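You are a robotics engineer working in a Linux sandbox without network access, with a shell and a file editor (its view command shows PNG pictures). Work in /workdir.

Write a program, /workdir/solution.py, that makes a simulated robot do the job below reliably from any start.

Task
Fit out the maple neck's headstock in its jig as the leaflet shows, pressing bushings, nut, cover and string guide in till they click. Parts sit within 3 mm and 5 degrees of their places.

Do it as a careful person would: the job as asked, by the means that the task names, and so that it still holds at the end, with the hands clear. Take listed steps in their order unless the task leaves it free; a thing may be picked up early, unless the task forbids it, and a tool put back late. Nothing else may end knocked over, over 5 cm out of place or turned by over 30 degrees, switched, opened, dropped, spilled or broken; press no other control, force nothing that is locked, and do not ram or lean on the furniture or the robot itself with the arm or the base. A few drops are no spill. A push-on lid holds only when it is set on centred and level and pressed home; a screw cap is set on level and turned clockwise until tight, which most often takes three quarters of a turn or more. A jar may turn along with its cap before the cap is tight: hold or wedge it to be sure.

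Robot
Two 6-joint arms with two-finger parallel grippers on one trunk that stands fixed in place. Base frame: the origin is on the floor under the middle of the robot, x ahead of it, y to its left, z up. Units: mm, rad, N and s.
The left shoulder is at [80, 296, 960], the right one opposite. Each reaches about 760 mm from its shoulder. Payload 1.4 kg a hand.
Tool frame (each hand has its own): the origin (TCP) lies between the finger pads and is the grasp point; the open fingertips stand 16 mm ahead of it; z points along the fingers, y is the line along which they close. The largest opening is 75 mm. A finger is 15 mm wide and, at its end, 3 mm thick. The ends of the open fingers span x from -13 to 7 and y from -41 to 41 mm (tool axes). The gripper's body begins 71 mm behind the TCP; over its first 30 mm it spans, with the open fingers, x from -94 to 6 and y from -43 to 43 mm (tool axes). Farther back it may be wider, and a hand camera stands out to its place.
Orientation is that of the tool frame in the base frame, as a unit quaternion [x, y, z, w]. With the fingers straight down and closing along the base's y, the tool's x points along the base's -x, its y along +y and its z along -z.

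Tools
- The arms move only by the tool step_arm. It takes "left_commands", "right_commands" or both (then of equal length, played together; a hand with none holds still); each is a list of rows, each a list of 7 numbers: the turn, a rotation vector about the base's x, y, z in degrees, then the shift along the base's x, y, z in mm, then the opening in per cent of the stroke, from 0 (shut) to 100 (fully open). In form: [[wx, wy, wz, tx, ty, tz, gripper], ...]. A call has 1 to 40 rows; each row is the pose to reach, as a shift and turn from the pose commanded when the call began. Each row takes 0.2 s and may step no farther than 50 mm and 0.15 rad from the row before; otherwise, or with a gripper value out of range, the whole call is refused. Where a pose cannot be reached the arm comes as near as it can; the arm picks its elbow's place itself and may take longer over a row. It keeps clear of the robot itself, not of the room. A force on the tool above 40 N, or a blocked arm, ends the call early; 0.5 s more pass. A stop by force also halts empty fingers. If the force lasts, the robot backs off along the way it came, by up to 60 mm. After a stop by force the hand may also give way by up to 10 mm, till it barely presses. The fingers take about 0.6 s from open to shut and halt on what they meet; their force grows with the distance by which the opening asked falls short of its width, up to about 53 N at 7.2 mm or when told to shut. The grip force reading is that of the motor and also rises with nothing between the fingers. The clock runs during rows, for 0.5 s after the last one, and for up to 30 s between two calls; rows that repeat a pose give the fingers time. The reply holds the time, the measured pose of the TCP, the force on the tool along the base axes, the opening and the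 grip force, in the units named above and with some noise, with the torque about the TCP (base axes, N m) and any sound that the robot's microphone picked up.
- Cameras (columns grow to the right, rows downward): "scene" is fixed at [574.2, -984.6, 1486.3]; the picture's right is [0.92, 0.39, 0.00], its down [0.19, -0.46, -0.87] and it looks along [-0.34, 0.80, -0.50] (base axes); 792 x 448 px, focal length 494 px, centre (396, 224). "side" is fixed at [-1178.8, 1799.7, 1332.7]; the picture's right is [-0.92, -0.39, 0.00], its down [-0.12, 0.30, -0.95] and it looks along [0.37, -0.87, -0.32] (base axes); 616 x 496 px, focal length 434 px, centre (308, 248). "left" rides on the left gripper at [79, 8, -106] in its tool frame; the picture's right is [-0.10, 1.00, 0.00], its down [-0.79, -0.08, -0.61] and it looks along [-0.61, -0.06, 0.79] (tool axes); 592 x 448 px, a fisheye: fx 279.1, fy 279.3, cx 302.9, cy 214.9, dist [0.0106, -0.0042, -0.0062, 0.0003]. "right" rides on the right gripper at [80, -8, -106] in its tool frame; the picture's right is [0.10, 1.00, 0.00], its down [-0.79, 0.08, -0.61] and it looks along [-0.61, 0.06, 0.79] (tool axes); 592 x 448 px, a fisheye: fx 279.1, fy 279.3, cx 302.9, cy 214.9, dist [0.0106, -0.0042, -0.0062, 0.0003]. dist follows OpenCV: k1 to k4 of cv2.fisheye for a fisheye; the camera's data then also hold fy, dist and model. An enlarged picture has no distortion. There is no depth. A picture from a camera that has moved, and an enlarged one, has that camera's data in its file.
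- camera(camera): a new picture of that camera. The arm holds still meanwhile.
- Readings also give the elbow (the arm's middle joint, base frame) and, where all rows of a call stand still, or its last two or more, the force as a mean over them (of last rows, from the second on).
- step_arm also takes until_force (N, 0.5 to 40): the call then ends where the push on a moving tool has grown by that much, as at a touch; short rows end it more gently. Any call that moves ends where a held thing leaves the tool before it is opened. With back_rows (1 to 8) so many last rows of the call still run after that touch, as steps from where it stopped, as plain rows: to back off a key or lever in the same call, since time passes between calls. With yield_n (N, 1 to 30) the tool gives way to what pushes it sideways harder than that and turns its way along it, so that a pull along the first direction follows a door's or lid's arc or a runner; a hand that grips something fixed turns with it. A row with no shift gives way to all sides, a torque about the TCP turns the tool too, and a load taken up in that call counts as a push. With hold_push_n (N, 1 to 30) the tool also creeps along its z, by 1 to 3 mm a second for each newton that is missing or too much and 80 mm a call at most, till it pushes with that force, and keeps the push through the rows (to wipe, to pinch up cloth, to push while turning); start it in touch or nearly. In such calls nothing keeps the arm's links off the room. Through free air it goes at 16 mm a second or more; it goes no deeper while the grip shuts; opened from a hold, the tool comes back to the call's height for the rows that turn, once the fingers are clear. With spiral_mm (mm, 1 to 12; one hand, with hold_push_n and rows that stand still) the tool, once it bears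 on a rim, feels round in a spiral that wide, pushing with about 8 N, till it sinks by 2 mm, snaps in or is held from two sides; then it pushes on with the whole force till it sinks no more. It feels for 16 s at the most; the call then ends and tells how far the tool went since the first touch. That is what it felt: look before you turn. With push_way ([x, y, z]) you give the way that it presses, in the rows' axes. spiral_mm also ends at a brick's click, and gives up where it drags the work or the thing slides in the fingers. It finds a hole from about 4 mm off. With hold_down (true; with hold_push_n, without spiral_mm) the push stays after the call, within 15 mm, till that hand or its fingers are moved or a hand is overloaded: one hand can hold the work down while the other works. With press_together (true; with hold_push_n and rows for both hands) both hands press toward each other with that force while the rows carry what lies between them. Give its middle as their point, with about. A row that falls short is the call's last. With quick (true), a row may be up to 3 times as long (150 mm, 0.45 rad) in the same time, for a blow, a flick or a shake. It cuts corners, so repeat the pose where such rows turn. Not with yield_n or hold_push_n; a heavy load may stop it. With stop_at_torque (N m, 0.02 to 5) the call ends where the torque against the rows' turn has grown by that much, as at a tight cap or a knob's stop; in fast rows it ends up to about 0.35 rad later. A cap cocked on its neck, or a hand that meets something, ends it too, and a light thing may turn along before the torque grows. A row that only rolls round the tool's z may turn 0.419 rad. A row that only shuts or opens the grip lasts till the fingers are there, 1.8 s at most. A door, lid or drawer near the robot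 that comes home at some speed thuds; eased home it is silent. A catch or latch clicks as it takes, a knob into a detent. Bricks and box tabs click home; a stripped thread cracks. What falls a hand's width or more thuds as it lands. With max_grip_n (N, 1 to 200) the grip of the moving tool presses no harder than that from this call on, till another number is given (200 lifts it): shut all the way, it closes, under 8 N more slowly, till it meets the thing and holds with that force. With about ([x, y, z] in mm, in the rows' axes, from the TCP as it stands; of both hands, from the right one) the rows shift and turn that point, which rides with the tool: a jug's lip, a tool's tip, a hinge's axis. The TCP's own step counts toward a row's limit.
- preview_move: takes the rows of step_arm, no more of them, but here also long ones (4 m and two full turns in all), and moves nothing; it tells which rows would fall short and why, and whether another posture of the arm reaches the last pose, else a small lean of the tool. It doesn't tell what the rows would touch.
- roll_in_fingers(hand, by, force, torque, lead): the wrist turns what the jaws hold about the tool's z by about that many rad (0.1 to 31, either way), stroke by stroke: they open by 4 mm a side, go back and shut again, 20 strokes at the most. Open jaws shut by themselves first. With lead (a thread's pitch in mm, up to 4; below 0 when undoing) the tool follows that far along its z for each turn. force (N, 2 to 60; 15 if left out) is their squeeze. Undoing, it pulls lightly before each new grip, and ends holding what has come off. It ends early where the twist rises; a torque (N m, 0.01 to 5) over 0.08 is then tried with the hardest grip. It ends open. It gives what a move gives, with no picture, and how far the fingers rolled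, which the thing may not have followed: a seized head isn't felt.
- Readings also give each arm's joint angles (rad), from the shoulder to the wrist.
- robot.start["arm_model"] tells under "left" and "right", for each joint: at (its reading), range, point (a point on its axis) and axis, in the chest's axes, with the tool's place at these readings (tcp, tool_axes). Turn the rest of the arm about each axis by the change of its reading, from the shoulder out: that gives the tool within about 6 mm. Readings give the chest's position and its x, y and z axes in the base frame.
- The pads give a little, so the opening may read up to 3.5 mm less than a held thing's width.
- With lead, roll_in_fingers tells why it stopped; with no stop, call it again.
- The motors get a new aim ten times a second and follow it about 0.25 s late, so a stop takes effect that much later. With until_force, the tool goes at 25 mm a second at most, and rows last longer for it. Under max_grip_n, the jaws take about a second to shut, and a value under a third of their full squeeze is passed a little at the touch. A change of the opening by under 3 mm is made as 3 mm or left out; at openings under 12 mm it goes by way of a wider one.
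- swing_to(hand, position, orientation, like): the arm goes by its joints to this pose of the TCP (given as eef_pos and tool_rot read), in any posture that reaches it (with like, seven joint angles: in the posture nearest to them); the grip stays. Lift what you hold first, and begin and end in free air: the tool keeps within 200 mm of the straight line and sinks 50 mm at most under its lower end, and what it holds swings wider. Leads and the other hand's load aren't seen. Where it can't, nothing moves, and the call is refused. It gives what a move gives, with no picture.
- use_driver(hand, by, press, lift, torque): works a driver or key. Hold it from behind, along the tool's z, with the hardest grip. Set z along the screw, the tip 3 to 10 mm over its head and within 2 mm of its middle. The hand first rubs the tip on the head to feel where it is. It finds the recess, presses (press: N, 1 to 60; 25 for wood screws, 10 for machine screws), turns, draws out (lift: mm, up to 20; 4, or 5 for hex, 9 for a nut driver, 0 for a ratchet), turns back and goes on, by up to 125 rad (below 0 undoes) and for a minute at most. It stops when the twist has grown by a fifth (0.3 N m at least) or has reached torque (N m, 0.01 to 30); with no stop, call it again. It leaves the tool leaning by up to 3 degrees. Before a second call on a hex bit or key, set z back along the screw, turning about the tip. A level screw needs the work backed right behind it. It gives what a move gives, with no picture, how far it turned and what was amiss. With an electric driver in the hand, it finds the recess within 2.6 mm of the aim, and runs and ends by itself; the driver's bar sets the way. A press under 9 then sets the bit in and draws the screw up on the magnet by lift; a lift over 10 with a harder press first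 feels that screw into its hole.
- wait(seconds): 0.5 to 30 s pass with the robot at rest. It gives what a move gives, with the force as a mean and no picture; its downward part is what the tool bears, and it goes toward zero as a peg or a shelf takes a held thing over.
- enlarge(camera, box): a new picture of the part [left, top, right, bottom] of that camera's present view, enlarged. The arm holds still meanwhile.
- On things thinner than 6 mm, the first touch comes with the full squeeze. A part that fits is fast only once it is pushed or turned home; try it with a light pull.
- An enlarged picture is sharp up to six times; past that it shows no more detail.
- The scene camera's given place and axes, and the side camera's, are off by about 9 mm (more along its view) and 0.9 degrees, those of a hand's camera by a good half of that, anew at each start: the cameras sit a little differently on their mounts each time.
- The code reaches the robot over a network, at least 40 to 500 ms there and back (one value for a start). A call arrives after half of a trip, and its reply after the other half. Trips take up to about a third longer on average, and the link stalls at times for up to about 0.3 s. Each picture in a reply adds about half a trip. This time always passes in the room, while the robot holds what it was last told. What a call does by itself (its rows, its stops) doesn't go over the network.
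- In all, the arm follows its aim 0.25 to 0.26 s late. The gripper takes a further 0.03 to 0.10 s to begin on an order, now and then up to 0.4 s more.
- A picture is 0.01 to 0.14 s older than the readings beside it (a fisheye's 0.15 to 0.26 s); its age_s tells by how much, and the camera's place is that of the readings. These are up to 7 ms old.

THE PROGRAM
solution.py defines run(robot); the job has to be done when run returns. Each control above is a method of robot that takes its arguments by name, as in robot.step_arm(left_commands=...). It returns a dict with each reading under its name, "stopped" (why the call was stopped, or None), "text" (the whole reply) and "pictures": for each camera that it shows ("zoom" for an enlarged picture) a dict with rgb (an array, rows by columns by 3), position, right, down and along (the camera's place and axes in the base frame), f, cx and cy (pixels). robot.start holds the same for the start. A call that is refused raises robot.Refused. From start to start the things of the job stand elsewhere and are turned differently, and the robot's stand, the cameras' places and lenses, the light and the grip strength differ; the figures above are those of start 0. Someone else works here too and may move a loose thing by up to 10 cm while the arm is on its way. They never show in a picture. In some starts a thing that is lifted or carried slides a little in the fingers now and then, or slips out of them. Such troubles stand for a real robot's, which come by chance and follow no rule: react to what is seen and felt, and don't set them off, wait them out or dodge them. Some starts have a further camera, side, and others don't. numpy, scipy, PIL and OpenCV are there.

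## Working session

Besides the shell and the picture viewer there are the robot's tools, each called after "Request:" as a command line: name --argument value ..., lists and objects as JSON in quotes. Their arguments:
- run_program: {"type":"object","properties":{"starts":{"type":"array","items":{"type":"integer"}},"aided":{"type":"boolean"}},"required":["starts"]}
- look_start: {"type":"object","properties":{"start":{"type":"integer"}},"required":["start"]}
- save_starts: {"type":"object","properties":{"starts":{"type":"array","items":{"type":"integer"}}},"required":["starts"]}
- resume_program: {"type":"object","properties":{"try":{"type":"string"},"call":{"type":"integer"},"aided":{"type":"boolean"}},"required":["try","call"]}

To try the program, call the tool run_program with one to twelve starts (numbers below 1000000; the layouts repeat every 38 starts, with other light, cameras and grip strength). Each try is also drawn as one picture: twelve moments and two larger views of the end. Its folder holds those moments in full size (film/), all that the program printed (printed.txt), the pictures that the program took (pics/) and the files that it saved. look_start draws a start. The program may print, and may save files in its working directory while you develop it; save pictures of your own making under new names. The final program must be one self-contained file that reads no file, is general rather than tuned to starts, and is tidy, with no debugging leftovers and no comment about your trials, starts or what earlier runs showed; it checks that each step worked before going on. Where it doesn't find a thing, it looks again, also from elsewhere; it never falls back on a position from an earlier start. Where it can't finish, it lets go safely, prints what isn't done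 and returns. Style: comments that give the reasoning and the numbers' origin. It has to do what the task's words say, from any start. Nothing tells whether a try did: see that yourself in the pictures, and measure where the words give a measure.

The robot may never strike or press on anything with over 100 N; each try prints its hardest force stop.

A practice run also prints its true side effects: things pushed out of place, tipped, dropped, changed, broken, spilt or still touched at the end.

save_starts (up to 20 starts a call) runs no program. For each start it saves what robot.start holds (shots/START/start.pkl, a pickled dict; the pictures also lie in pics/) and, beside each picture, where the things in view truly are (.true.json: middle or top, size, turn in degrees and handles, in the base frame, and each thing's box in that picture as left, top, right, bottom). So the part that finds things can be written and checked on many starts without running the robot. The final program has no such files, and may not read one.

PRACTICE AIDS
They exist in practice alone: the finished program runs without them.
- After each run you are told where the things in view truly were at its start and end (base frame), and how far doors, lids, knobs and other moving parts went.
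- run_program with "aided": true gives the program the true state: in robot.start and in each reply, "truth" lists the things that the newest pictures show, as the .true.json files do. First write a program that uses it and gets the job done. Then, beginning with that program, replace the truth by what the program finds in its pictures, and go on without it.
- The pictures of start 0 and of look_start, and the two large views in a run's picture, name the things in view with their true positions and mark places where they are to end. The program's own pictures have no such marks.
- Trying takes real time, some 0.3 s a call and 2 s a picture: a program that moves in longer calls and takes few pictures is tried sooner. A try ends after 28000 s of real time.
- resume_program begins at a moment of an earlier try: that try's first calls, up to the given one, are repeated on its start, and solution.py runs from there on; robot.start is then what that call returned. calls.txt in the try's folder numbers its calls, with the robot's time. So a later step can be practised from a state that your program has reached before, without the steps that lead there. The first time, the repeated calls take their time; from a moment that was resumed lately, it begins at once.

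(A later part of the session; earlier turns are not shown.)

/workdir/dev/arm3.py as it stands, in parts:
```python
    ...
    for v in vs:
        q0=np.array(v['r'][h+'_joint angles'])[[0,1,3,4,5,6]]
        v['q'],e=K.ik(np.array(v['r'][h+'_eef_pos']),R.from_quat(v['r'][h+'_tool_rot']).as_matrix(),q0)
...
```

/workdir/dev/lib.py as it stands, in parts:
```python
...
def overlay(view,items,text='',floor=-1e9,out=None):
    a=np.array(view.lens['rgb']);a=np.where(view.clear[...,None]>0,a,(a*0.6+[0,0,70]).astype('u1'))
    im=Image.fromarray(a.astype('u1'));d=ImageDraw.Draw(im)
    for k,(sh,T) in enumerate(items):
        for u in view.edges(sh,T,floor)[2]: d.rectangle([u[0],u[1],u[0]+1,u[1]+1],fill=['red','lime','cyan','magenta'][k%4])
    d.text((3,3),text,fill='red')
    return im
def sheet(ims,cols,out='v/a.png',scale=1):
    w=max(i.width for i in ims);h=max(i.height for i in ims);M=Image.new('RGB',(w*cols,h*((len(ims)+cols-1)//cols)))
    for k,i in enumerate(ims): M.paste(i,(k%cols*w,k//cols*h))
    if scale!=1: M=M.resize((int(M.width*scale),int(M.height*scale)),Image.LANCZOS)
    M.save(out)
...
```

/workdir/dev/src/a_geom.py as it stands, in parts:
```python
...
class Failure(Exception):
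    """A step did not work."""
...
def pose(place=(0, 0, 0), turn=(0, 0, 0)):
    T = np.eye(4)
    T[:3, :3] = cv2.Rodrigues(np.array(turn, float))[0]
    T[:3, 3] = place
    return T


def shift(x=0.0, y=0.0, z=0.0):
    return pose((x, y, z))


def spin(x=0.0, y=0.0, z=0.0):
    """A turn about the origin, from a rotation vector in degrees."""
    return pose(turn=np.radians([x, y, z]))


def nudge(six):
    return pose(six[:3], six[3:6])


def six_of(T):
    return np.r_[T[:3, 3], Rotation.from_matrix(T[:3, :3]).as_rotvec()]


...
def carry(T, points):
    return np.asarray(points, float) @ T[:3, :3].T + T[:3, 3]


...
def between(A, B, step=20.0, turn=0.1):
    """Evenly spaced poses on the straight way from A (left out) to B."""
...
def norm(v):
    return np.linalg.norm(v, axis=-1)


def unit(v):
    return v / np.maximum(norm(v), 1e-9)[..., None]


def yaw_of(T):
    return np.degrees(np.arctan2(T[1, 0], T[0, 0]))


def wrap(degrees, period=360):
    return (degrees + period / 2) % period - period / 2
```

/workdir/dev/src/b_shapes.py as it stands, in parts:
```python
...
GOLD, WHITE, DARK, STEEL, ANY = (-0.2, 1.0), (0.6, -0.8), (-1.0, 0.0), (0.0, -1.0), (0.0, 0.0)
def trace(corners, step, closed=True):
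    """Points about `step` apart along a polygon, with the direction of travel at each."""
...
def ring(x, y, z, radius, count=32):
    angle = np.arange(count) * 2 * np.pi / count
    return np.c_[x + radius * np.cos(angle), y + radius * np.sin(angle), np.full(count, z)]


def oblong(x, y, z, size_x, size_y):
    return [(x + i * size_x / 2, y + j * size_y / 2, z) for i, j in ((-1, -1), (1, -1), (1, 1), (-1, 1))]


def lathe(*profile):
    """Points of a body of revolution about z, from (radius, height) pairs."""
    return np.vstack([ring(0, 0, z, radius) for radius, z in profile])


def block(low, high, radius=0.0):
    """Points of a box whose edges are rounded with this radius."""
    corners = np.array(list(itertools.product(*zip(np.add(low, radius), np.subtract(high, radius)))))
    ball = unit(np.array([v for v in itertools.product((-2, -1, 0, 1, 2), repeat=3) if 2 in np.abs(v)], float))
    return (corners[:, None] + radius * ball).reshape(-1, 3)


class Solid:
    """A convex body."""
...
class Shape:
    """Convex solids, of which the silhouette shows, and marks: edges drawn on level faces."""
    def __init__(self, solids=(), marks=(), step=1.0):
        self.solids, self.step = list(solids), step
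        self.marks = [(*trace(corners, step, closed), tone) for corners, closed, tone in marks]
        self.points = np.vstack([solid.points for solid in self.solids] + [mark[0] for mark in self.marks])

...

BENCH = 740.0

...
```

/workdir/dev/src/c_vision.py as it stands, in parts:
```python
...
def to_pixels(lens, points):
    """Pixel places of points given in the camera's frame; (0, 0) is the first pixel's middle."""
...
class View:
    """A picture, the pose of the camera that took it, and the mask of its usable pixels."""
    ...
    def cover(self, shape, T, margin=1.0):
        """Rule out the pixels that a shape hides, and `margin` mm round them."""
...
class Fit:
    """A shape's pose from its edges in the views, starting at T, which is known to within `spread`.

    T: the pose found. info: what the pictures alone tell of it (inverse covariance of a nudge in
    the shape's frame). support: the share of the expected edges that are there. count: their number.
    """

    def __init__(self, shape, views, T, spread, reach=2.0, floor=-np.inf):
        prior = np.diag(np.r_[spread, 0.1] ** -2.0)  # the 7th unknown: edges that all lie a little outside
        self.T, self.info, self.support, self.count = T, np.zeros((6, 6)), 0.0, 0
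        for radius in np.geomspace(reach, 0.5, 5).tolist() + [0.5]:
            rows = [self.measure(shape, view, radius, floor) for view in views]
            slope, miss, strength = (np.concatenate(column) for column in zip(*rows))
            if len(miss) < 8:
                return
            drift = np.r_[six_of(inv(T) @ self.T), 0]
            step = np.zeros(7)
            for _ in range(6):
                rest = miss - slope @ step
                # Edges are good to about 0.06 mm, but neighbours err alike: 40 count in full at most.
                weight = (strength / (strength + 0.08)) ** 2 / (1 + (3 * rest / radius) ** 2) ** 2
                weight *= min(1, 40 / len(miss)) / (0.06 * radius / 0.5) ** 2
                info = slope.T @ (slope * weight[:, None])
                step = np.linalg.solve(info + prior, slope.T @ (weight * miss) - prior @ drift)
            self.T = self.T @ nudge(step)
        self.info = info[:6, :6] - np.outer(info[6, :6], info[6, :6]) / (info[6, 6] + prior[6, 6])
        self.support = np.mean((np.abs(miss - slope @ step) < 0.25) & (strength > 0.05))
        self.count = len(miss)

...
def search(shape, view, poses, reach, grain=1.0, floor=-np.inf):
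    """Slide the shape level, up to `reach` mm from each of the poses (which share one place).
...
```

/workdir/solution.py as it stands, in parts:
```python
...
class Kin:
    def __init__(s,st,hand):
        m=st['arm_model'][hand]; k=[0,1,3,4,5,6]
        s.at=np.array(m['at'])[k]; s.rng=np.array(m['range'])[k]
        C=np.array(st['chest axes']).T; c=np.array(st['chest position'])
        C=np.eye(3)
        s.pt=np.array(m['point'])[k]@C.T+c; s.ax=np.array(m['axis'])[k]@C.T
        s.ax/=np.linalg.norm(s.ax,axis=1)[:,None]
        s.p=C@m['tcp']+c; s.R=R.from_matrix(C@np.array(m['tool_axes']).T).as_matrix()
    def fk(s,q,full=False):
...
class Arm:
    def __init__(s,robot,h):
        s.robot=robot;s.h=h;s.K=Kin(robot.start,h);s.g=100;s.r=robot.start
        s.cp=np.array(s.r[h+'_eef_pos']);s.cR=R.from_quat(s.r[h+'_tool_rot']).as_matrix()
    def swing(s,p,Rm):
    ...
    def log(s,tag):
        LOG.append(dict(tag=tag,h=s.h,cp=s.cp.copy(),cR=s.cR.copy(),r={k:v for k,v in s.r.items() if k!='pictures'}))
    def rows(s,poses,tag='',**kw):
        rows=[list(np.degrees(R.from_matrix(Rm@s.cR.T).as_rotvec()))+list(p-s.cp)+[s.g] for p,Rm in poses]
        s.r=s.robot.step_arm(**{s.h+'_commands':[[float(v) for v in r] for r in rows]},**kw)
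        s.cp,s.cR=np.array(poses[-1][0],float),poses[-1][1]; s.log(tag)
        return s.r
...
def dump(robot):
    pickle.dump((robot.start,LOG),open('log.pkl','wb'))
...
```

View /workdir/v/a.png

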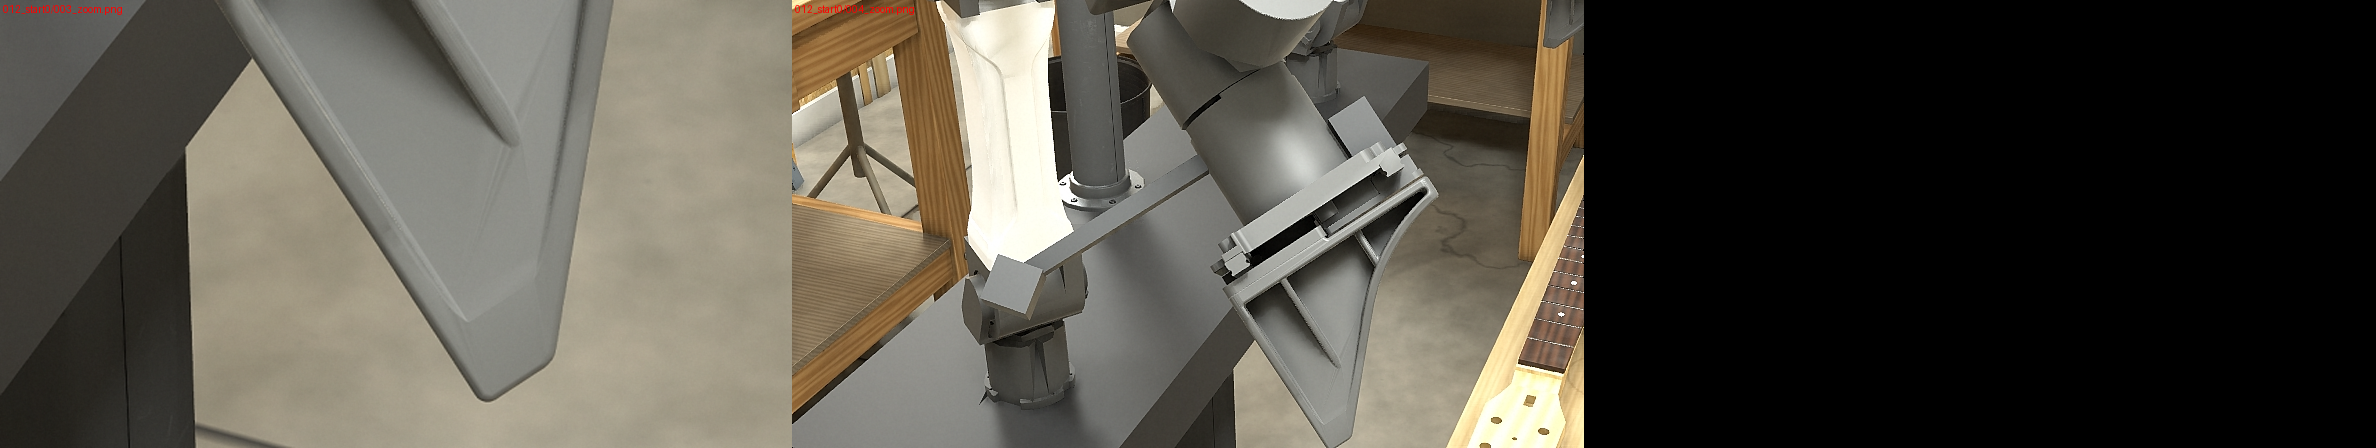

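```bash
cd /workdir/dev/src; python3 - <<'E'
s=open('b_shapes.py').read()
s=s[:s.index('BENCH = 740.0')]+'''def colour_all(tone, *bodies):
    return [Solid(points, tone) for points in bodies]


# All sizes below were measured from enlarged pictures, in mm. Heights count from the bench's top,
# which the calibration holds at BENCH.
BENCH = 740.0

# Neck: the origin lies on its underside, below the middle pair of holes; y points to the heel.
HEADSTOCK, FRETBOARD, NUT_END, HEEL = 14.0, 26.0, 118.0, 578.0
HOLES = [(x, y) for x in (-21, 21) for y in (-38, 0, 38)]
FRETS = NUT_END + 648 * (1 - 2 ** (-np.arange(20) / 12))
DOTS = [(x, FRETS[n - 1:n + 1].mean()) for n in (3, 5, 7, 9, 12, 15, 17, 19) for x in ((-11, 11) if n == 12 else (0,))]
RIM = [(12, -68), (28, -63), (34, -52), (36, 58)]
NECK = Shape(
    [Solid([(side * half, y, z) for side in (-1, 1) for half, y in ((21.5, NUT_END), (29, HEEL))
            for z in (20, FRETBOARD)], DARK)],
    [(ring(x, y, HEADSTOCK, 5.1), True, DARK) for x, y in HOLES]
    + [(ring(0, 19, HEADSTOCK, 2.25), True, DARK), (oblong(0, 76, HEADSTOCK, 8.8, 16.8), True, DARK),
       ([(-x, y, HEADSTOCK) for x, y in RIM[::-1]] + [(x, y, HEADSTOCK) for x, y in RIM], False, ANY)]
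    + [(ring(x, y, FRETBOARD + 0.3, 2.93), True, WHITE) for x, y in DOTS], step=2.0)

# Jig: the origin lies on the bench, below the middle of the plate; y points to the cradle.
PLATE, POCKET = 22.0, 17.0
JIG = Shape(marks=[(oblong(x, y, PLATE, 22.9, 18.9), True, ANY) for x, y in HOLES]
            + [(oblong(0, 0, PLATE, 80, 120), True, WHITE)], step=1.5)

# Loose parts: the origin is the middle of the underside.
HEAD = Shape(colour_all(GOLD, block((-10.8, -8.8, 0), (10.8, 8.8, 13), 1.5), lathe((2.9, 12), (2.9, 39.2), (2.1, 40)),
                        carry(shift(z=9) @ spin(y=90), lathe((2.4, 10), (2.4, 26))))
             + [Solid(block((23, -9, 6), (37, 9, 12), 2.9), WHITE)], step=0.8)

# Gripper, in the tool's frame. A finger's inner face lies at y = 0.
FINGER = Shape([Solid([(6, 0, 16), (-5, 0, 16), (6, 3, 16), (-5, 3, 16), (6, 0, -8), (-25, 0, -8), (6, 8, -8), (-25, 8, -8)]),
                Solid([(6, 0, -8), (-25, 0, -8), (6, 8, -8), (-25, 8, -8), (8, 0, -72), (-94, 0, -72), (8, 36, -72), (-94, 36, -72)])])
PALM = Shape([Solid(block((-94, -48, -130), (8, 48, -58)))])

'''
s=s.replace('''self.marks = [(*trace(corners, step, closed), tone) for corners, closed, tone in marks]''','''self.marks = [(*trace(corners, step / 2 if len(corners) > 20 else step, closed), tone)
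                      for corners, closed, tone in marks]''')
open('b_shapes.py','w').write(s)
E
cat > d_arm.py <<'E'

# --------------------------------------------------------------------------- calibration

class Calibration:
    """Least squares over everything the hand cameras have seen of the neck, the jig and the fingers.

    The arms read some mm and degrees off, differently at each start. The unknowns are named
    blocks of numbers: each arm's errors and the poses of the things that serve as landmarks.
    """

    def __init__(self):
        self.value, self.prior, self.sightings = {}, {}, []

    def add(self, name, mean, spread):
        self.value[name] = np.array(mean, float)
        self.prior[name] = np.array(mean, float), np.array(spread, float)

    def slopes(self, names, miss):
        base, columns = miss(), []
        for name in names:
            value = self.value[name]
            for k in range(len(value)):
                value[k] += 1e-4
                columns.append((miss() - base) / 1e-4)
                value[k] -= 1e-4
        return np.array(columns).T

    def observe(self, names, miss, covariance):
        """`miss()` should be zero, within `covariance`, once the blocks `names` are right."""
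        root = np.linalg.inv(np.linalg.cholesky(covariance))
        self.sightings.append([names, lambda: root @ miss(), None])
        for sighting in self.sightings[-8:]:  # older ones' slopes have settled
            sighting[2] = self.slopes(*sighting[:2])
        ends = dict(zip(self.value, np.cumsum([len(v) for v in self.value.values()])))
        index = {name: np.arange(end - len(self.value[name]), end) for name, end in ends.items()}
        mean, spread = (np.concatenate(column) for column in zip(*self.prior.values()))
        for round_ in range(4):
            normal = np.diag(spread ** -2)
            pull = (mean - np.concatenate(list(self.value.values()))) / spread ** 2
            for sighting in self.sightings:
                where, rest = np.concatenate([index[name] for name in sighting[0]]), sighting[1]()
                # A sighting that stays far off (a bad fit) loses its say.
                weight = 1 if round_ == 0 and sighting is self.sightings[-1] else 1 / (1 + (rest @ rest / 25) ** 2)
                normal[np.ix_(where, where)] += weight * sighting[2].T @ sighting[2]
                pull[where] -= weight * sighting[2].T @ rest
            step = np.linalg.solve(normal, pull)
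            for name in self.value:
                self.value[name] += step[index[name]]
        return norm(self.sightings[-1][1]())


# --------------------------------------------------------------------------- the arms

def hand_at(place, tilt=0.0, yaw=0.0, lean=0.0):
    """A tool pose: fingers down and closing along y, tilted outward, leaning sideways, then turned."""
    return shift(*place) @ spin(z=yaw) @ spin(x=lean) @ spin(y=180 - tilt)


class Arm:
    """One arm with its camera. Poses given to it and read from it are true ones, as calibrated."""

    JOINTS = [0, 1, 3, 4, 5, 6]  # the third of the seven listed joints is a dummy
    # Measured by moving each joint to and fro: a joint stops this far (rad) short of its aim,
    FRICTION = np.array([5, 19, 8, 11, 11, 9]) / 1000
    DROOP = np.array([0, 4, 0, 0, 0, 0]) / 1000  # and the shoulder rests this much beyond it.

    def __init__(self, robot, side, calibration):
        self.robot, self.side, self.calibration = robot, side, calibration
        start, model = robot.start, robot.start['arm_model'][side]
        chest = shift(*start['chest position'])
        self.home = np.array(model['at'])[self.JOINTS]
        self.limits = np.array(model['range'])[self.JOINTS]
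        self.pivots = carry(chest, model['point'])[self.JOINTS]
        self.axes = unit(np.array(model['axis'])[self.JOINTS])
        self.tool_home = chest @ pose(model['tcp'], Rotation.from_matrix(np.transpose(model['tool_axes'])).as_rotvec())
        self.q = self.q_aim = self.home
        self.aim = None  # the pose last commanded, in the robot's own terms; None while unknown
        self.sense = np.zeros(6)  # which way each joint moved last
        self.opening = 75.0
        self.take(start)
        self.lens = start['pictures'][side]
        axes = Rotation.from_matrix(np.transpose([self.lens[k] for k in ('right', 'down', 'along')]))
        self.mount = inv(self.forward(self.q)[0]) @ pose(self.lens['position'], axes.as_rotvec())
        # The errors: joint zeros, sag for each 100 mm of lever, play, the base's pose, the camera's.
        calibration.add(side, np.r_[[0] * 6, 0, 2, -0.5, 4, 4, 0, -2.8, -0.8, -0.3, 0, -1, -1, [0] * 12] / 1000,
                        np.r_[[0.03] * 6, [0.002] * 6, [0.001] * 6, 4, 4, 10, 0.02, 0.02, 0.005, [5] * 3, [0.015] * 3])

    # ---- the robot's own model

    def forward(self, q):
        """The tool's pose at these joint angles, and how it moves with each of them."""
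        T, pivots, axes = np.eye(4), np.zeros((6, 3)), np.zeros((6, 3))
        for k in range(6):
            pivots[k], axes[k] = T[:3, :3] @ self.pivots[k] + T[:3, 3], T[:3, :3] @ self.axes[k]
            link = pose(turn=self.axes[k] * (q[k] - self.home[k]))
            link[:3, 3] = self.pivots[k] - link[:3, :3] @ self.pivots[k]
            T = T @ link
        T = T @ self.tool_home
        return T, np.vstack([np.cross(axes, T[:3, 3] - pivots).T, axes.T])

    def inverse(self, T, q=None):
        """Joint angles that reach the pose, or None."""
        if q is None:
            bearing = np.arctan2(*(T[:2, 3] - self.pivots[0, :2])[::-1])
            roll = np.radians(wrap(np.degrees(bearing) - yaw_of(T @ spin(y=180))))
            q = np.array([bearing * self.axes[0, 2], 0.6, 1.4, 0.9, np.pi / 2, roll])
        weight = np.repeat([1, 200], 3)
        for _ in range(25):
            now, jacobian = self.forward(q)
            miss, jacobian = gap(now, T) * weight, jacobian * weight[:, None]
            if norm(miss) < 0.01:
                return q
            step = np.linalg.solve(jacobian.T @ jacobian + 4 * np.eye(6), jacobian.T @ miss)
            q = np.clip(q + step * min(1, 0.5 / np.abs(step).max()), *self.limits.T)
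        return None

    # ---- the calibrated model

    def slip(self, q, sense):
        """How far the true joint angles lie from the readings `q`."""
        zero, sag, play = self.calibration.value[self.side][:18].reshape(3, 6)
        T, jacobian = self.forward(q)
        lever = -(jacobian[2] + np.cross(jacobian[3:].T, T[:3, :3] @ (-44, 0, -100))[:, 2])  # to the hand's middle
        return zero + sag * lever / 100 + play * sense

    def base(self):
        shoulder = shift(*self.pivots[0])
        return shoulder @ nudge(self.calibration.value[self.side][18:24]) @ inv(shoulder)

    def camera_mount(self):
        return self.mount @ nudge(self.calibration.value[self.side][24:])

    def state(self):
        """The joint readings, and toward which side the motors pull."""
        return self.q, np.tanh((self.q_aim - self.q) / 0.003)

    def tool(self, state=None):
        q, sense = state or self.state()
        return self.base() @ self.forward(q + self.slip(q, sense))[0]

    def camera(self, state=None):
        return self.tool(state) @ self.camera_mount()

    def angles(self, T, q=None):
        """True joint angles for a true pose, or None."""
        return self.inverse(inv(self.base()) @ T, q)

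    def room(self, T):
        """How far (rad) the joints would stay from their stops at this pose; below 0 if out of reach."""
        q = self.angles(T)
        if q is None:
            return -1.0
        q = q - self.slip(q, 0)
        # The elbow needs more: stretched out, it loses its hold on the reach.
        return min((q - self.limits[:, 0] - (0, 0, 0.25, 0, 0, 0)).min(), (self.limits[:, 1] - q).min())

    # ---- moving

    def take(self, reply):
        self.reply = reply
        read = pose(reply[self.side + '_eef_pos'], Rotation.from_quat(reply[self.side + '_tool_rot']).as_rotvec())
        coarse = np.array(reply[self.side + '_joint angles'])[self.JOINTS]
        fine = self.inverse(read, coarse)  # the pose is read finer than the angles are
        self.q = coarse if fine is None else fine
        self.width = reply[self.side + '_width']

    def swing(self, q):
        """Go to joint readings `q` by the robot's own planner. The commanded pose is known afterward."""
        T = self.forward(q)[0]
        before = self.q
        self.take(self.robot.swing_to(hand=self.side, position=T[:3, 3].tolist(), like=np.insert(q, 2, 0).tolist(),
                                      orientation=Rotation.from_matrix(T[:3, :3]).as_quat().tolist()))
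        self.aim, self.q_aim, self.sense = T, q, np.sign(q - before)

    def aims(self, path):
        """The joint aims that make the arm run through true joint angles `path` in spite of its friction."""
        far = self.q + self.slip(*self.state())
        aims = []
        for q in path:
            back = (q - far) * self.sense < -0.0015
            self.sense = np.where(back | (self.sense == 0), np.sign(q - far), self.sense)
            far = np.where((q - far) * self.sense > 0, q, far)
            aims.append(q - self.slip(q, self.sense) + self.FRICTION * self.sense - self.DROOP)
        return aims

    def route(self, *goals, step=25.0):
        """True joint angles along straight lines through the goals."""
        path, here, q = [], self.tool(), self.q
        for goal in goals:
            for T in between(here, goal, step, 0.1):
                q = self.angles(T, q)
                if q is None:
                    raise Failure(f'the {self.side} arm cannot reach {goal[:3, 3].round()}')
                path.append(q)
            here = goal
        return path

    def row(self, T):
        way = gap(self.aim, T)
        return [*np.degrees(way[3:]).tolist(), *way[:3].tolist(), float(np.clip(self.opening / 0.75, 0, 100))]

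    def run(self, aims, **options):
        """Command these joint aims, one to a row."""
        aims = [self.q_aim, *aims]
        rows = []
        for a, b in zip(aims, aims[1:]):
            way = gap(self.forward(a)[0], self.forward(b)[0])
            count = int(max(norm(way[:3]) / 45, norm(way[3:]) / 0.135)) + 1  # a row may take 50 mm, 0.15 rad
            rows += [a + (b - a) * (k + 1) / count for k in range(count)]
        for first in range(0, len(rows), 40):
            poses = [self.forward(q)[0] for q in rows[first:first + 40]]
            self.take(self.robot.step_arm(**{self.side + '_commands': [self.row(T) for T in poses]}, **options))
            self.aim, self.q_aim = poses[-1], rows[first:first + 40][-1]
            if self.reply['stopped']:
                break
        return self.reply

    def move(self, *goals, step=25.0, **options):
        aims = self.aims(self.route(*goals, step=step))
        return self.run(aims + aims[-1:], **options)

    def grip(self, opening, **options):
        self.opening = opening
        return self.run([self.q_aim], **options)

    # ---- looking

    def look(self, points=None):
        """A picture: the camera's whole view, or the part that holds `points`, enlarged."""
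        T = self.camera()
        if points is None:
            picture = self.robot.camera(camera=self.side)['pictures'][self.side]
        else:
            pixels = to_pixels(self.lens, carry(inv(T), points))
            size = self.lens['rgb'].shape[1::-1]
            half = np.clip(np.ptp(pixels, axis=0).max() / 2, 40, 170)
            middle = np.clip((pixels.min(0) + pixels.max(0)) / 2, half, np.array(size) - half)
            picture = self.robot.enlarge(camera=self.side, box=np.r_[middle - half, middle + half].tolist())
            picture = picture['pictures']['zoom']
        view = View(picture, T)
        view.arm, view.state, view.tool, view.width = self, self.state(), self.tool(), self.width
        return view

    def hide_fingers(self, view, margin=1.5):
        for side in (-1, 1):
            view.cover(FINGER, view.tool @ np.diag([1, side, 1, 1]) @ shift(y=view.width / 2), margin)
        view.cover(PALM, view.tool)
        return view

E
cat > e_world.py <<'E'

# --------------------------------------------------------------------------- the bench and its landmarks

def around(point, radius):
    """The corners of an octahedron, to tell a camera which space to take in."""
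    return np.asarray(point) + radius * np.vstack([np.eye(3), -np.eye(3)])


def turned(T, point, angles):
    """T turned about the vertical through `point`, by each of the angles (degrees)."""
    return [shift(*point) @ spin(z=angle) @ shift(*-np.asarray(point)) @ T for angle in angles]


class Landmark:
    """A thing that lies level on the bench and whose pose is part of the calibration."""

    names = itertools.count()

    def __init__(self, calibration, shape, T, height_spread=0.3):
        self.calibration, self.shape, self.name = calibration, shape, next(self.names)
        self.anchor = shift(T[0, 3], T[1, 3], BENCH) @ spin(z=yaw_of(T))
        calibration.add(self.name, np.zeros(6), (100, 100, height_spread, 0.0005, 0.001, 0.3))

    @property
    def T(self):
        return self.anchor @ nudge(self.calibration.value[self.name])

    def sighted(self, view, fit):
        """Feed a fit to the calibration. Gives how far off it stays, in standard deviations."""
        seen = inv(view.T) @ fit.T
        # What the arm's model leaves out: about 0.3 mm and 1.5 mrad at the fingertips.
        tips = inv(fit.T) @ view.tool
        spread = np.array([six_of(tips @ nudge(row) @ inv(tips)) for row in np.diag([0.3] * 3 + [0.0015] * 3)])
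        covariance = np.linalg.inv(fit.info + np.diag([1e-4] * 3 + [1] * 3)) + spread.T @ spread
        return self.calibration.observe([view.arm.side, self.name],
                                        lambda: six_of(inv(view.arm.camera(view.state) @ seen) @ self.T), covariance)


def locate(shape, view, T, point, reach, swing, heights=(0,)):
    """Find a flat landmark near pose T: within `reach` mm at `point`, and `swing` degrees."""
    fits = []
    for height in heights:
        poses = turned(shift(z=height) @ T, point, np.linspace(-swing, swing, 2 * int(swing / 1.5) + 1))
        guess, score = search(shape, view, poses, reach, 1.5 if reach > 30 else 1.0)
        fits.append((score, guess))
    fits = [fit_about(shape, [view], guess, point, (10, 10, 10, 0.06, 0.06, 0.06), 3.5 if len(heights) > 1 else 2.0)
            for _, guess in sorted(fits, key=lambda f: -f[0])[:2]]
    return max(fits, key=lambda fit: fit.support)


def fit_about(shape, views, T, point, spread, reach):
    return Fit(shape, views, T, spread, reach, centre=carry(inv(T), point))

E
python3 - <<'E'
p='c_vision.py';s=open(p).read()
s=s.replace('''    def __init__(self, shape, views, T, spread, reach=2.0, floor=-np.inf):
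        prior = np.diag(np.r_[spread, 0.1] ** -2.0)  # the 7th unknown: edges that all lie a little outside
''','''    def __init__(self, shape, views, T, spread, reach=2.0, floor=-np.inf, centre=(0, 0, 0)):
        # `spread` is about `centre`. The 7th unknown: edges that all lie a little outside.
        about = np.eye(7)
        about[:3, 3:6] = np.cross(np.eye(3), centre).T
        prior = about.T @ np.diag(np.r_[spread, 0.1] ** -2.0) @ about
''')
open(p,'w').write(s)
E
cd /workdir; cat > dev/log.py <<'E'

# ======================= development only
import pickle as _pk, time as _time
_LOG={'calls':[],'views':[],'notes':[]}
class _Rec:
    def __init__(s,r): s._r=r;s.start=r.start;s.Refused=r.Refused;s.n=0
    def __getattr__(s,name):
        def f(**kw):
            s.n+=1;_LOG['n']=s.n
            try: r=getattr(s._r,name)(**kw)
            except Exception as e:
                _LOG['calls'].append((name,kw,{'error':str(e)}));raise
            _LOG['calls'].append((name,kw,{k:(v if k!='pictures' else {c:{a:b for a,b in p.items() if a!='rgb'} for c,p in v.items()}) for k,v in r.items()}))
            if name=='step_arm' and _LOG.get('talk',1):
                t=[l for l in r['text'].split('\n') if not l.startswith(('time_s','left_','right_','chest '))]
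                if t: print('   #%d'%s.n,' | '.join(t)[:400])
            return r
        return f
_look=Arm.look
def _look2(self,*a,**k):
    v=_look(self,*a,**k);v.n=_LOG['n']
    _LOG['views'].append(dict(n=v.n,side=self.side,T=v.T,tool=v.tool,width=v.width,state=v.state,lens={a:b for a,b in v.lens.items() if a!='rgb'}))
    return v
Arm.look=_look2
_Fit=Fit.__init__
def _Fit2(self,shape,views,T,*a,**k):
    _Fit(self,shape,views,T,*a,**k)
    name=[n for n,s in globals().items() if s is shape]
    _LOG['notes'].append(dict(kind='fit',shape=name[0] if name else '?',views=[getattr(v,'n',0) for v in views],T0=T,T=self.T,support=self.support,count=self.count,a=a,k=k))
Fit.__init__=_Fit2
np.set_printoptions(precision=2,suppress=True,linewidth=200)
def s6(T): s=six_of(T);return np.r_[s[:3],np.degrees(s[3:])]
_run=run
def run(robot):
    t0=_time.time();rec=_Rec(robot)
    try: _run(rec)
    finally:
        _LOG['start']={k:(v if k!='pictures' else {c:{a:b for a,b in p.items() if a!='rgb'} for c,p in v.items()}) for k,v in robot.start.items()}
        _pk.dump(_LOG,open('log.pkl','wb'));print('calls',rec.n,'pics',len(_LOG['views']),'real %.0f s cpu %.0f s'%(_time.time()-t0,_time.process_time()))
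E
cat > dev/x1.py <<'E'

def viewpoint(point,tilt,yaw,back,side=0):
    return hand_at(point,tilt,yaw)@shift(-22,side,-back)
def run(robot):
    cal=Calibration();arms={s:Arm(robot,s,cal) for s in ('right','left')};R_,L_=arms['right'],arms['left']
    R_.swing(R_.angles(hand_at((350,-250,950),5)));L_.swing(L_.angles(hand_at((350,300,950),5)))
    R_.run([R_.q_aim])
    v=R_.hide_fingers(R_.look(),8)
    T,sc=search(NECK,v,[shift(350,-250,740)@spin(z=a) for a in np.arange(-10,10.1,1.)],220,2.0);print(s6(T),sc)
    p=carry(T,(0,20,14));R_.move(viewpoint(p,5,0,150))
    v=R_.hide_fingers(R_.look(around(p,110)),8)
    f=locate(NECK,v,T,p,40,6,(-24,-12,0,12,24));print(s6(f.T),f.support,f.count)
    neck=Landmark(cal,NECK,f.T);print(neck.sighted(v,f))
    def sight(arm,mark,pt,tilt,yaw,back,reach=15,heights=(0,),rad=90):
        p=carry(mark.T,pt);G=viewpoint(p,tilt,yaw,back)
        if arm.room(G)<0.05: print('skip',pt,tilt,yaw);return
        arm.move(G);v=arm.hide_fingers(arm.look(around(p,rad)),8)
        f=locate(mark.shape,v,mark.T,p,reach,6 if reach>30 else 3,heights);e=carry(f.T,pt)-p
        print(arm.side,pt,tilt,yaw,'err',e,np.degrees(gap(mark.T,f.T)[3:]),'%.2f'%f.support,f.count,'chi %.1f'%(mark.sighted(v,f) if f.support>.4 else -1),'land',gap(G,v.tool)[:3] if 0 else '')
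    for a in (((0,20,14),25,-45,90),((0,20,14),0,50,80),((0,80,14),30,0,70),((0,100,14),15,80,80),((0,20,14),10,-80,80)): sight(R_,neck,*a)
    R_.move(hand_at((450,-280,920),20));v=R_.hide_fingers(R_.look(),8)
    T,sc=search(JIG,v,[shift(neck.T[0,3]+210,-250,740)@spin(z=a) for a in np.arange(-6,6.1,2.)],180,2.0);print('jig',s6(T),sc)
    jig=Landmark(cal,JIG,T,1.0)
    for a in ((20,0,90),(35,-35,80),(30,40,80),(30,0,50),(10,0,70)): sight(R_,jig,(0,0,22),*a,rad=75)
    print('jig',s6(jig.T),'neck',s6(neck.T))
    sight(L_,neck,(0,500,26),5,0,150,45,(-24,-12,0,12,24),120)
    for a in (((0,500,26),25,-45,90),((0,480,26),0,50,80),((0,430,26),30,0,70),((0,480,26),10,-80,80),((0,280,26),20,-40,80),((0,260,26),30,0,70)): sight(L_,neck,*a)
    for s in arms: print(s,(cal.value[s]*np.r_[[1000]*18,1,1,1,1e3,1e3,1e3,1,1,1,1e3,1e3,1e3]).reshape(5,6).round(1).tolist())
    print([round(float(norm(s[1]())),1) for s in cal.sightings])
    for a in arms.values():
        a.move(hand_at((neck.T[0,3]-30,(-380 if a is R_ else 380),880),0))
        for w in (75,55,35,20,8,0):
            a.grip(w);a.run([a.q_aim]*2)
            if w in (75,35,0): a.look()
            if w>30:
                for s in (-1,1): a.look(around(carry(a.tool(),(0,s*(w/2+3),3)),26))
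            else: a.look(around(carry(a.tool(),(0,0,3)),26))
    _LOG['cal']=cal.value;_LOG['mount']={s:a.camera_mount() for s,a in arms.items()}
E
cat > dev/mk.sh <<'E'
#!/bin/sh
# dev build: sources + optional experiment + logging
cd /workdir; cat dev/src/*.py $@ dev/log.py > solution.py; python3 -c "import ast;ast.parse(open('solution.py').read())"
E
chmod +x dev/mk.sh; dev/mk.sh dev/x1.py
```

```text
(no output)
```

Request:
run_program --starts '[5]' --aided true

```text
start 5: the program ran to its end; ended at 100 s after 92 calls; force stops 0; side effects: none; picture: runs/013_start5/film.png
truly, at the start (base frame, mm): fretted maple neck middle [307.0, 2.0, 753.0], turned -90.0 degrees; gold machine head middle [445.0, -334.0, 760.0], turned -18.0 degrees; gold machine head middle [453.0, -18.0, 760.0], turned 96.0 degrees; gold machine head middle [395.0, -259.0, 760.0], turned -86.0 degrees; gold machine head middle [392.0, -187.0, 760.0], turned 165.0 degrees; gold machine head middle [401.0, -122.0, 760.0], turned -62.0 degrees; gold machine head middle [469.0, -120.0, 760.0], turned -167.0 degrees; gold bushing middle [430.0, 362.0, 757.0], turned -78.0 degrees; gold bushing middle [430.0, 326.0, 757.0], turned -86.0 degrees; gold bushing middle [418.0, 292.0, 757.0], turned -94.0 degrees; gold bushing middle [418.0, 246.0, 757.0], turned -94.0 degrees; gold bushing middle [419.0, 209.0, 757.0], turned -96.0 degrees; gold bushing middle [415.0, 155.0, 757.0], turned -96.0 degrees; truss rod cover middle [425.0, 115.0, 753.0], turned -90.0 degrees; silver string guide middle [425.0, 73.0, 753.0], turned -90.0 degrees; white string nut middle [425.0, 37.0, 757.0], turned -90.0 degrees
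truly, at the end (base frame, mm): fretted maple neck middle [307.0, 2.0, 753.0], turned -90.0 degrees; gold machine head middle [445.0, -334.0, 760.0], turned -18.0 degrees; gold machine head middle [453.0, -18.0, 760.0], turned 96.0 degrees; gold machine head middle [395.0, -259.0, 760.0], turned -86.0 degrees; gold machine head middle [392.0, -187.0, 760.0], turned 165.0 degrees; gold machine head middle [401.0, -122.0, 760.0], turned -62.0 degrees; gold machine head middle [469.0, -120.0, 760.0], turned -167.0 degrees; gold bushing middle [430.0, 362.0, 757.0], turned -78.0 degrees; gold bushing middle [430.0, 326.0, 757.0], turned -86.0 degrees; gold bushing middle [418.0, 292.0, 757.0], turned -94.0 degrees; gold bushing middle [418.0, 246.0, 757.0], turned -94.0 degrees; gold bushing middle [419.0, 209.0, 757.0], turned -96.0 degrees; gold bushing middle [415.0, 155.0, 757.0], turned -96.0 degrees; truss rod cover middle [425.0, 115.0, 753.0], turned -90.0 degrees; silver string guide middle [425.0, 73.0, 753.0], turned -90.0 degrees; white string nut middle [425.0, 37.0, 757.0], turned -90.0 degrees
  #41 left joints allow a turn about the tool's z of: [2.269, -1.047]
left (0, 260, 26) 30 0 err [-1.1   6.31  1.25] [1.65 1.97 3.39] 0.26 300 chi -1.0 land 
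right [[38.2, 10.8, 6.6, -28.0, -10.4, -10.8], [0.0, 1.5, 0.8, 5.1, 5.6, 0.0], [-3.2, -0.4, -0.7, -0.7, -1.5, -1.5], [-1.2, -0.7, -0.5, 1.3, -24.8, 1.0], [0.6, 2.1, 7.0, -9.0, 6.4, 0.6]]
left [[3.6, -31.0, 16.9, 10.6, -1.8, -13.6], [0.0, 2.0, -0.3, 3.4, 4.2, -0.0], [-1.8, -1.2, -0.8, 0.6, -1.4, -1.1], [1.2, 0.6, -21.5, 39.4, 10.0, -0.1], [3.1, -0.6, 5.5, -4.8, 24.4, 18.7]]
[2.8, 3.2, 2.5, 2.1, 3.6, 1.3, 1.8, 2.1, 0.7, 0.6, 2.5, 10.8, 0.9, 9.1]
   #43 right joints allow a turn about the tool's z of: [2.443, -1.745]
   #44 right joints allow a turn about the tool's z of: [2.443, -1.745]
   #45 right joints allow a turn about the tool's z of: [2.443, -1.745]
   #49 right joints allow a turn about the tool's z of: [2.443, -1.745]
   #50 right joints allow a turn about the tool's z of: [2.443, -1.745]
   #53 right joints allow a turn about the tool's z of: [2.443, -1.745]
   #54 right joints allow a turn about the tool's z of: [2.443, -1.745]
   #58 right joints allow a turn about the tool's z of: [2.443, -1.745]
   #59 right joints allow a turn about the tool's z of: [2.443, -1.745]
   #61 right joints allow a turn about the tool's z of: [2.443, -1.745]
   #62 right joints allow a turn about the tool's z of: [2.443, -1.745]
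   #64 right joints allow a turn about the tool's z of: [2.443, -1.745]
   #65 right joints allow a turn about the tool's z of: [2.443, -1.745]
   #68 left joints allow a turn about the tool's z of: [1.745, -2.443]
   #69 left joints allow a turn about the tool's z of: [1.745, -2.443]
   #70 left joints allow a turn about the tool's z of: [1.745, -2.443]
   #74 left joints allow a turn about the tool's z of: [1.745, -2.443]
   #75 left joints allow a turn about the tool's z of: [1.745, -2.443]
   #78 left joints allow a turn about the tool's z of: [1.745, -2.443]
   #79 left joints allow a turn about the tool's z of: [1.745, -2.443]
   #83 left joints allow a turn about the tool's z of: [1.745, -2.443]
   #84 left joints allow a turn about the tool's z of: [1.745, -2.443]
   #86 left joints allow a turn about the tool's z of: [1.745, -2.443]
   #87 left joints allow a turn about the tool's z of: [1.745, -2.443]
   #89 left joints allow a turn about the tool's z of: [1.745, -2.443]
   #90 left joints allow a turn about the tool's z of: [1.745, -2.443]
calls 92 pics 44 real 53 s cpu 6 s
```

```bash
cd /workdir; sed -i "s/'chest '))\]/'chest ','left joints','right joints'))]/" dev/log.py; grep -v "joints allow" runs/013_start5/printed.txt | cut -c1-200; cat >> dev/lib.py <<'E'
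class Run:
    def __init__(s,n):
        s.dir=n if os.path.isdir(str(n)) else sorted(glob.glob('/workdir/runs/%03d_*'%int(n)))[0]
        s.log=pickle.load(open(s.dir+'/log.pkl','rb'))
        fs=[f for f in sorted(glob.glob(s.dir+'/pics/*.png'),key=lambda f:int(os.path.basename(f).split('_')[0])) if not os.path.basename(f).startswith('000_')]
        s.info={v['n']:v for v in s.log['views']};s.files={}
        js=[json.load(open(f[:-3]+'json')) for f in fs];k=0
        for v in s.log['views']:
            if k<len(fs): s.files[v['n']]=fs[k];k+=1
    def view(s,n,hide=None):
        v=s.info[n];w=View(dict(v['lens'],rgb=np.array(Image.open(s.files[n]).convert('RGB'))),v['T']);w.tool=v['tool'];w.width=v['width'];w.n=n;w.side=v['side'];w.state=v['state']
        if hide is not None: Arm.hide_fingers(None,w,hide)
        return w
    def fits(s,lo=0,hi=1e9): return [f for f in s.log['notes'] if f['kind']=='fit' and lo<=f['views'][-1]<=hi]
    def show(s,lo,hi,cols=4,scale=.75,hide=1.5,out='v/a.png'):
        ims=[]
        for n in s.info:
            if lo<=n<=hi:
                fs=[f for f in s.fits(n,n) if f['shape']!='?']
                best={}
                for f in fs: best[f['shape'],tuple((f['T'][:2,3]/15).round())]=f
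                ims.append(overlay(s.view(n,hide),[(globals()[f['shape']],f['T']) for f in best.values()],'%d '%n+' '.join('%s %.2f/%d'%(f['shape'],f['support'],f['count']) for f in best.values())))
        sheet(ims,cols,out,scale)
E
python3 -c "
exec(open('dev/lib.py').read())
Run(13).show(0,42,5,.62,8)"
```

```text
[ 298. -258.  740.    0.    0.    1.] 0.74971634
[ 295.22 -259.06  742.86   -0.79    2.31   -0.07] 0.988399071925754 431
0.058016813101915574
right (0, 20, 14) 25 -45 err [ 2.45  8.61 -2.91] [ 0.5  -0.35 -0.09] 1.00 376 chi 0.6 land 
right (0, 20, 14) 0 50 err [-2.51  3.07 -0.78] [ 0.23  0.1  -0.02] 1.00 356 chi 0.4 land 
right (0, 80, 14) 30 0 err [-0.02  0.61  0.81] [ 0.06  0.08 -0.18] 0.94 390 chi 1.0 land 
right (0, 100, 14) 15 80 err [-0.33  2.79 -0.76] [0.27 0.04 0.26] 0.86 377 chi 2.8 land 
right (0, 20, 14) 10 -80 err [-0.5  -0.89 -0.22] [ 0.1   0.15 -0.2 ] 1.00 366 chi 1.3 land 
jig [ 527.18 -252.    740.      0.      0.      0.  ] 0.71602046
right (0, 0, 22) 20 0 err [ 0.73  0.69 -1.37] [-0.2   0.05  0.47] 0.97 596 chi 0.8 land 
right (0, 0, 22) 35 -35 err [-1.41 -0.53 -1.14] [-0.08  0.05 -0.2 ] 0.99 576 chi 1.8 land 
right (0, 0, 22) 30 40 err [ 0.57 -0.88  0.11] [-0.   -0.04 -0.08] 0.96 577 chi 0.7 land 
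right (0, 0, 22) 30 0 err [-0.25 -0.27  0.02] [-0.06  0.04 -0.03] 0.96 572 chi 0.7 land 
right (0, 0, 22) 10 0 err [ 0.92 -0.09  0.01] [-0.12  0.27 -0.13] 0.97 569 chi 2.5 land 
jig [ 528.71 -251.1   739.36   -0.01   -0.01    0.27] neck [ 312.29 -252.    740.06    0.01    0.      0.77]
left (0, 500, 26) 5 0 err [-19.71  -4.79  25.78] [-4.86 -2.21  2.72] 0.40 321 chi 0.4 land 
left (0, 500, 26) 25 -45 err [-9.99  1.08  1.58] [1.03 3.47 0.59] 0.49 380 chi 1.6 land 
left (0, 480, 26) 0 50 err [  1.   -10.94  -1.77] [0.79 1.53 0.74] 0.40 277 chi 9.1 land 
left (0, 430, 26) 30 0 err [11.81  6.6   2.09] [-1.81  0.73 -1.75] 0.35 360 chi -1.0 land 
left (0, 480, 26) 10 -80 err [14.74  8.07 -3.71] [ 0.62 -0.43  0.73] 0.23 389 chi -1.0 land 
left (0, 280, 26) 20 -40 err [-16.85   7.13   3.86] [ 0.97 -1.89  0.71] 0.18 287 chi -1.0 land 
left (0, 260, 26) 30 0 err [-1.1   6.31  1.25] [1.65 1.97 3.39] 0.26 300 chi -1.0 land 
right [[38.2, 10.8, 6.6, -28.0, -10.4, -10.8], [0.0, 1.5, 0.8, 5.1, 5.6, 0.0], [-3.2, -0.4, -0.7, -0.7, -1.5, -1.5], [-1.2, -0.7, -0.5, 1.3, -24.8, 1.0], [0.6, 2.1, 7.0, -9.0, 6.4, 0.6]]
left [[3.6, -31.0, 16.9, 10.6, -1.8, -13.6], [0.0, 2.0, -0.3, 3.4, 4.2, -0.0], [-1.8, -1.2, -0.8, 0.6, -1.4, -1.1], [1.2, 0.6, -21.5, 39.4, 10.0, -0.1], [3.1, -0.6, 5.5, -4.8, 24.4, 18.7]]
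[2.8, 3.2, 2.5, 2.1, 3.6, 1.3, 1.8, 2.1, 0.7, 0.6, 2.5, 10.8, 0.9, 9.1]
calls 92 pics 44 real 53 s cpu 6 s
```

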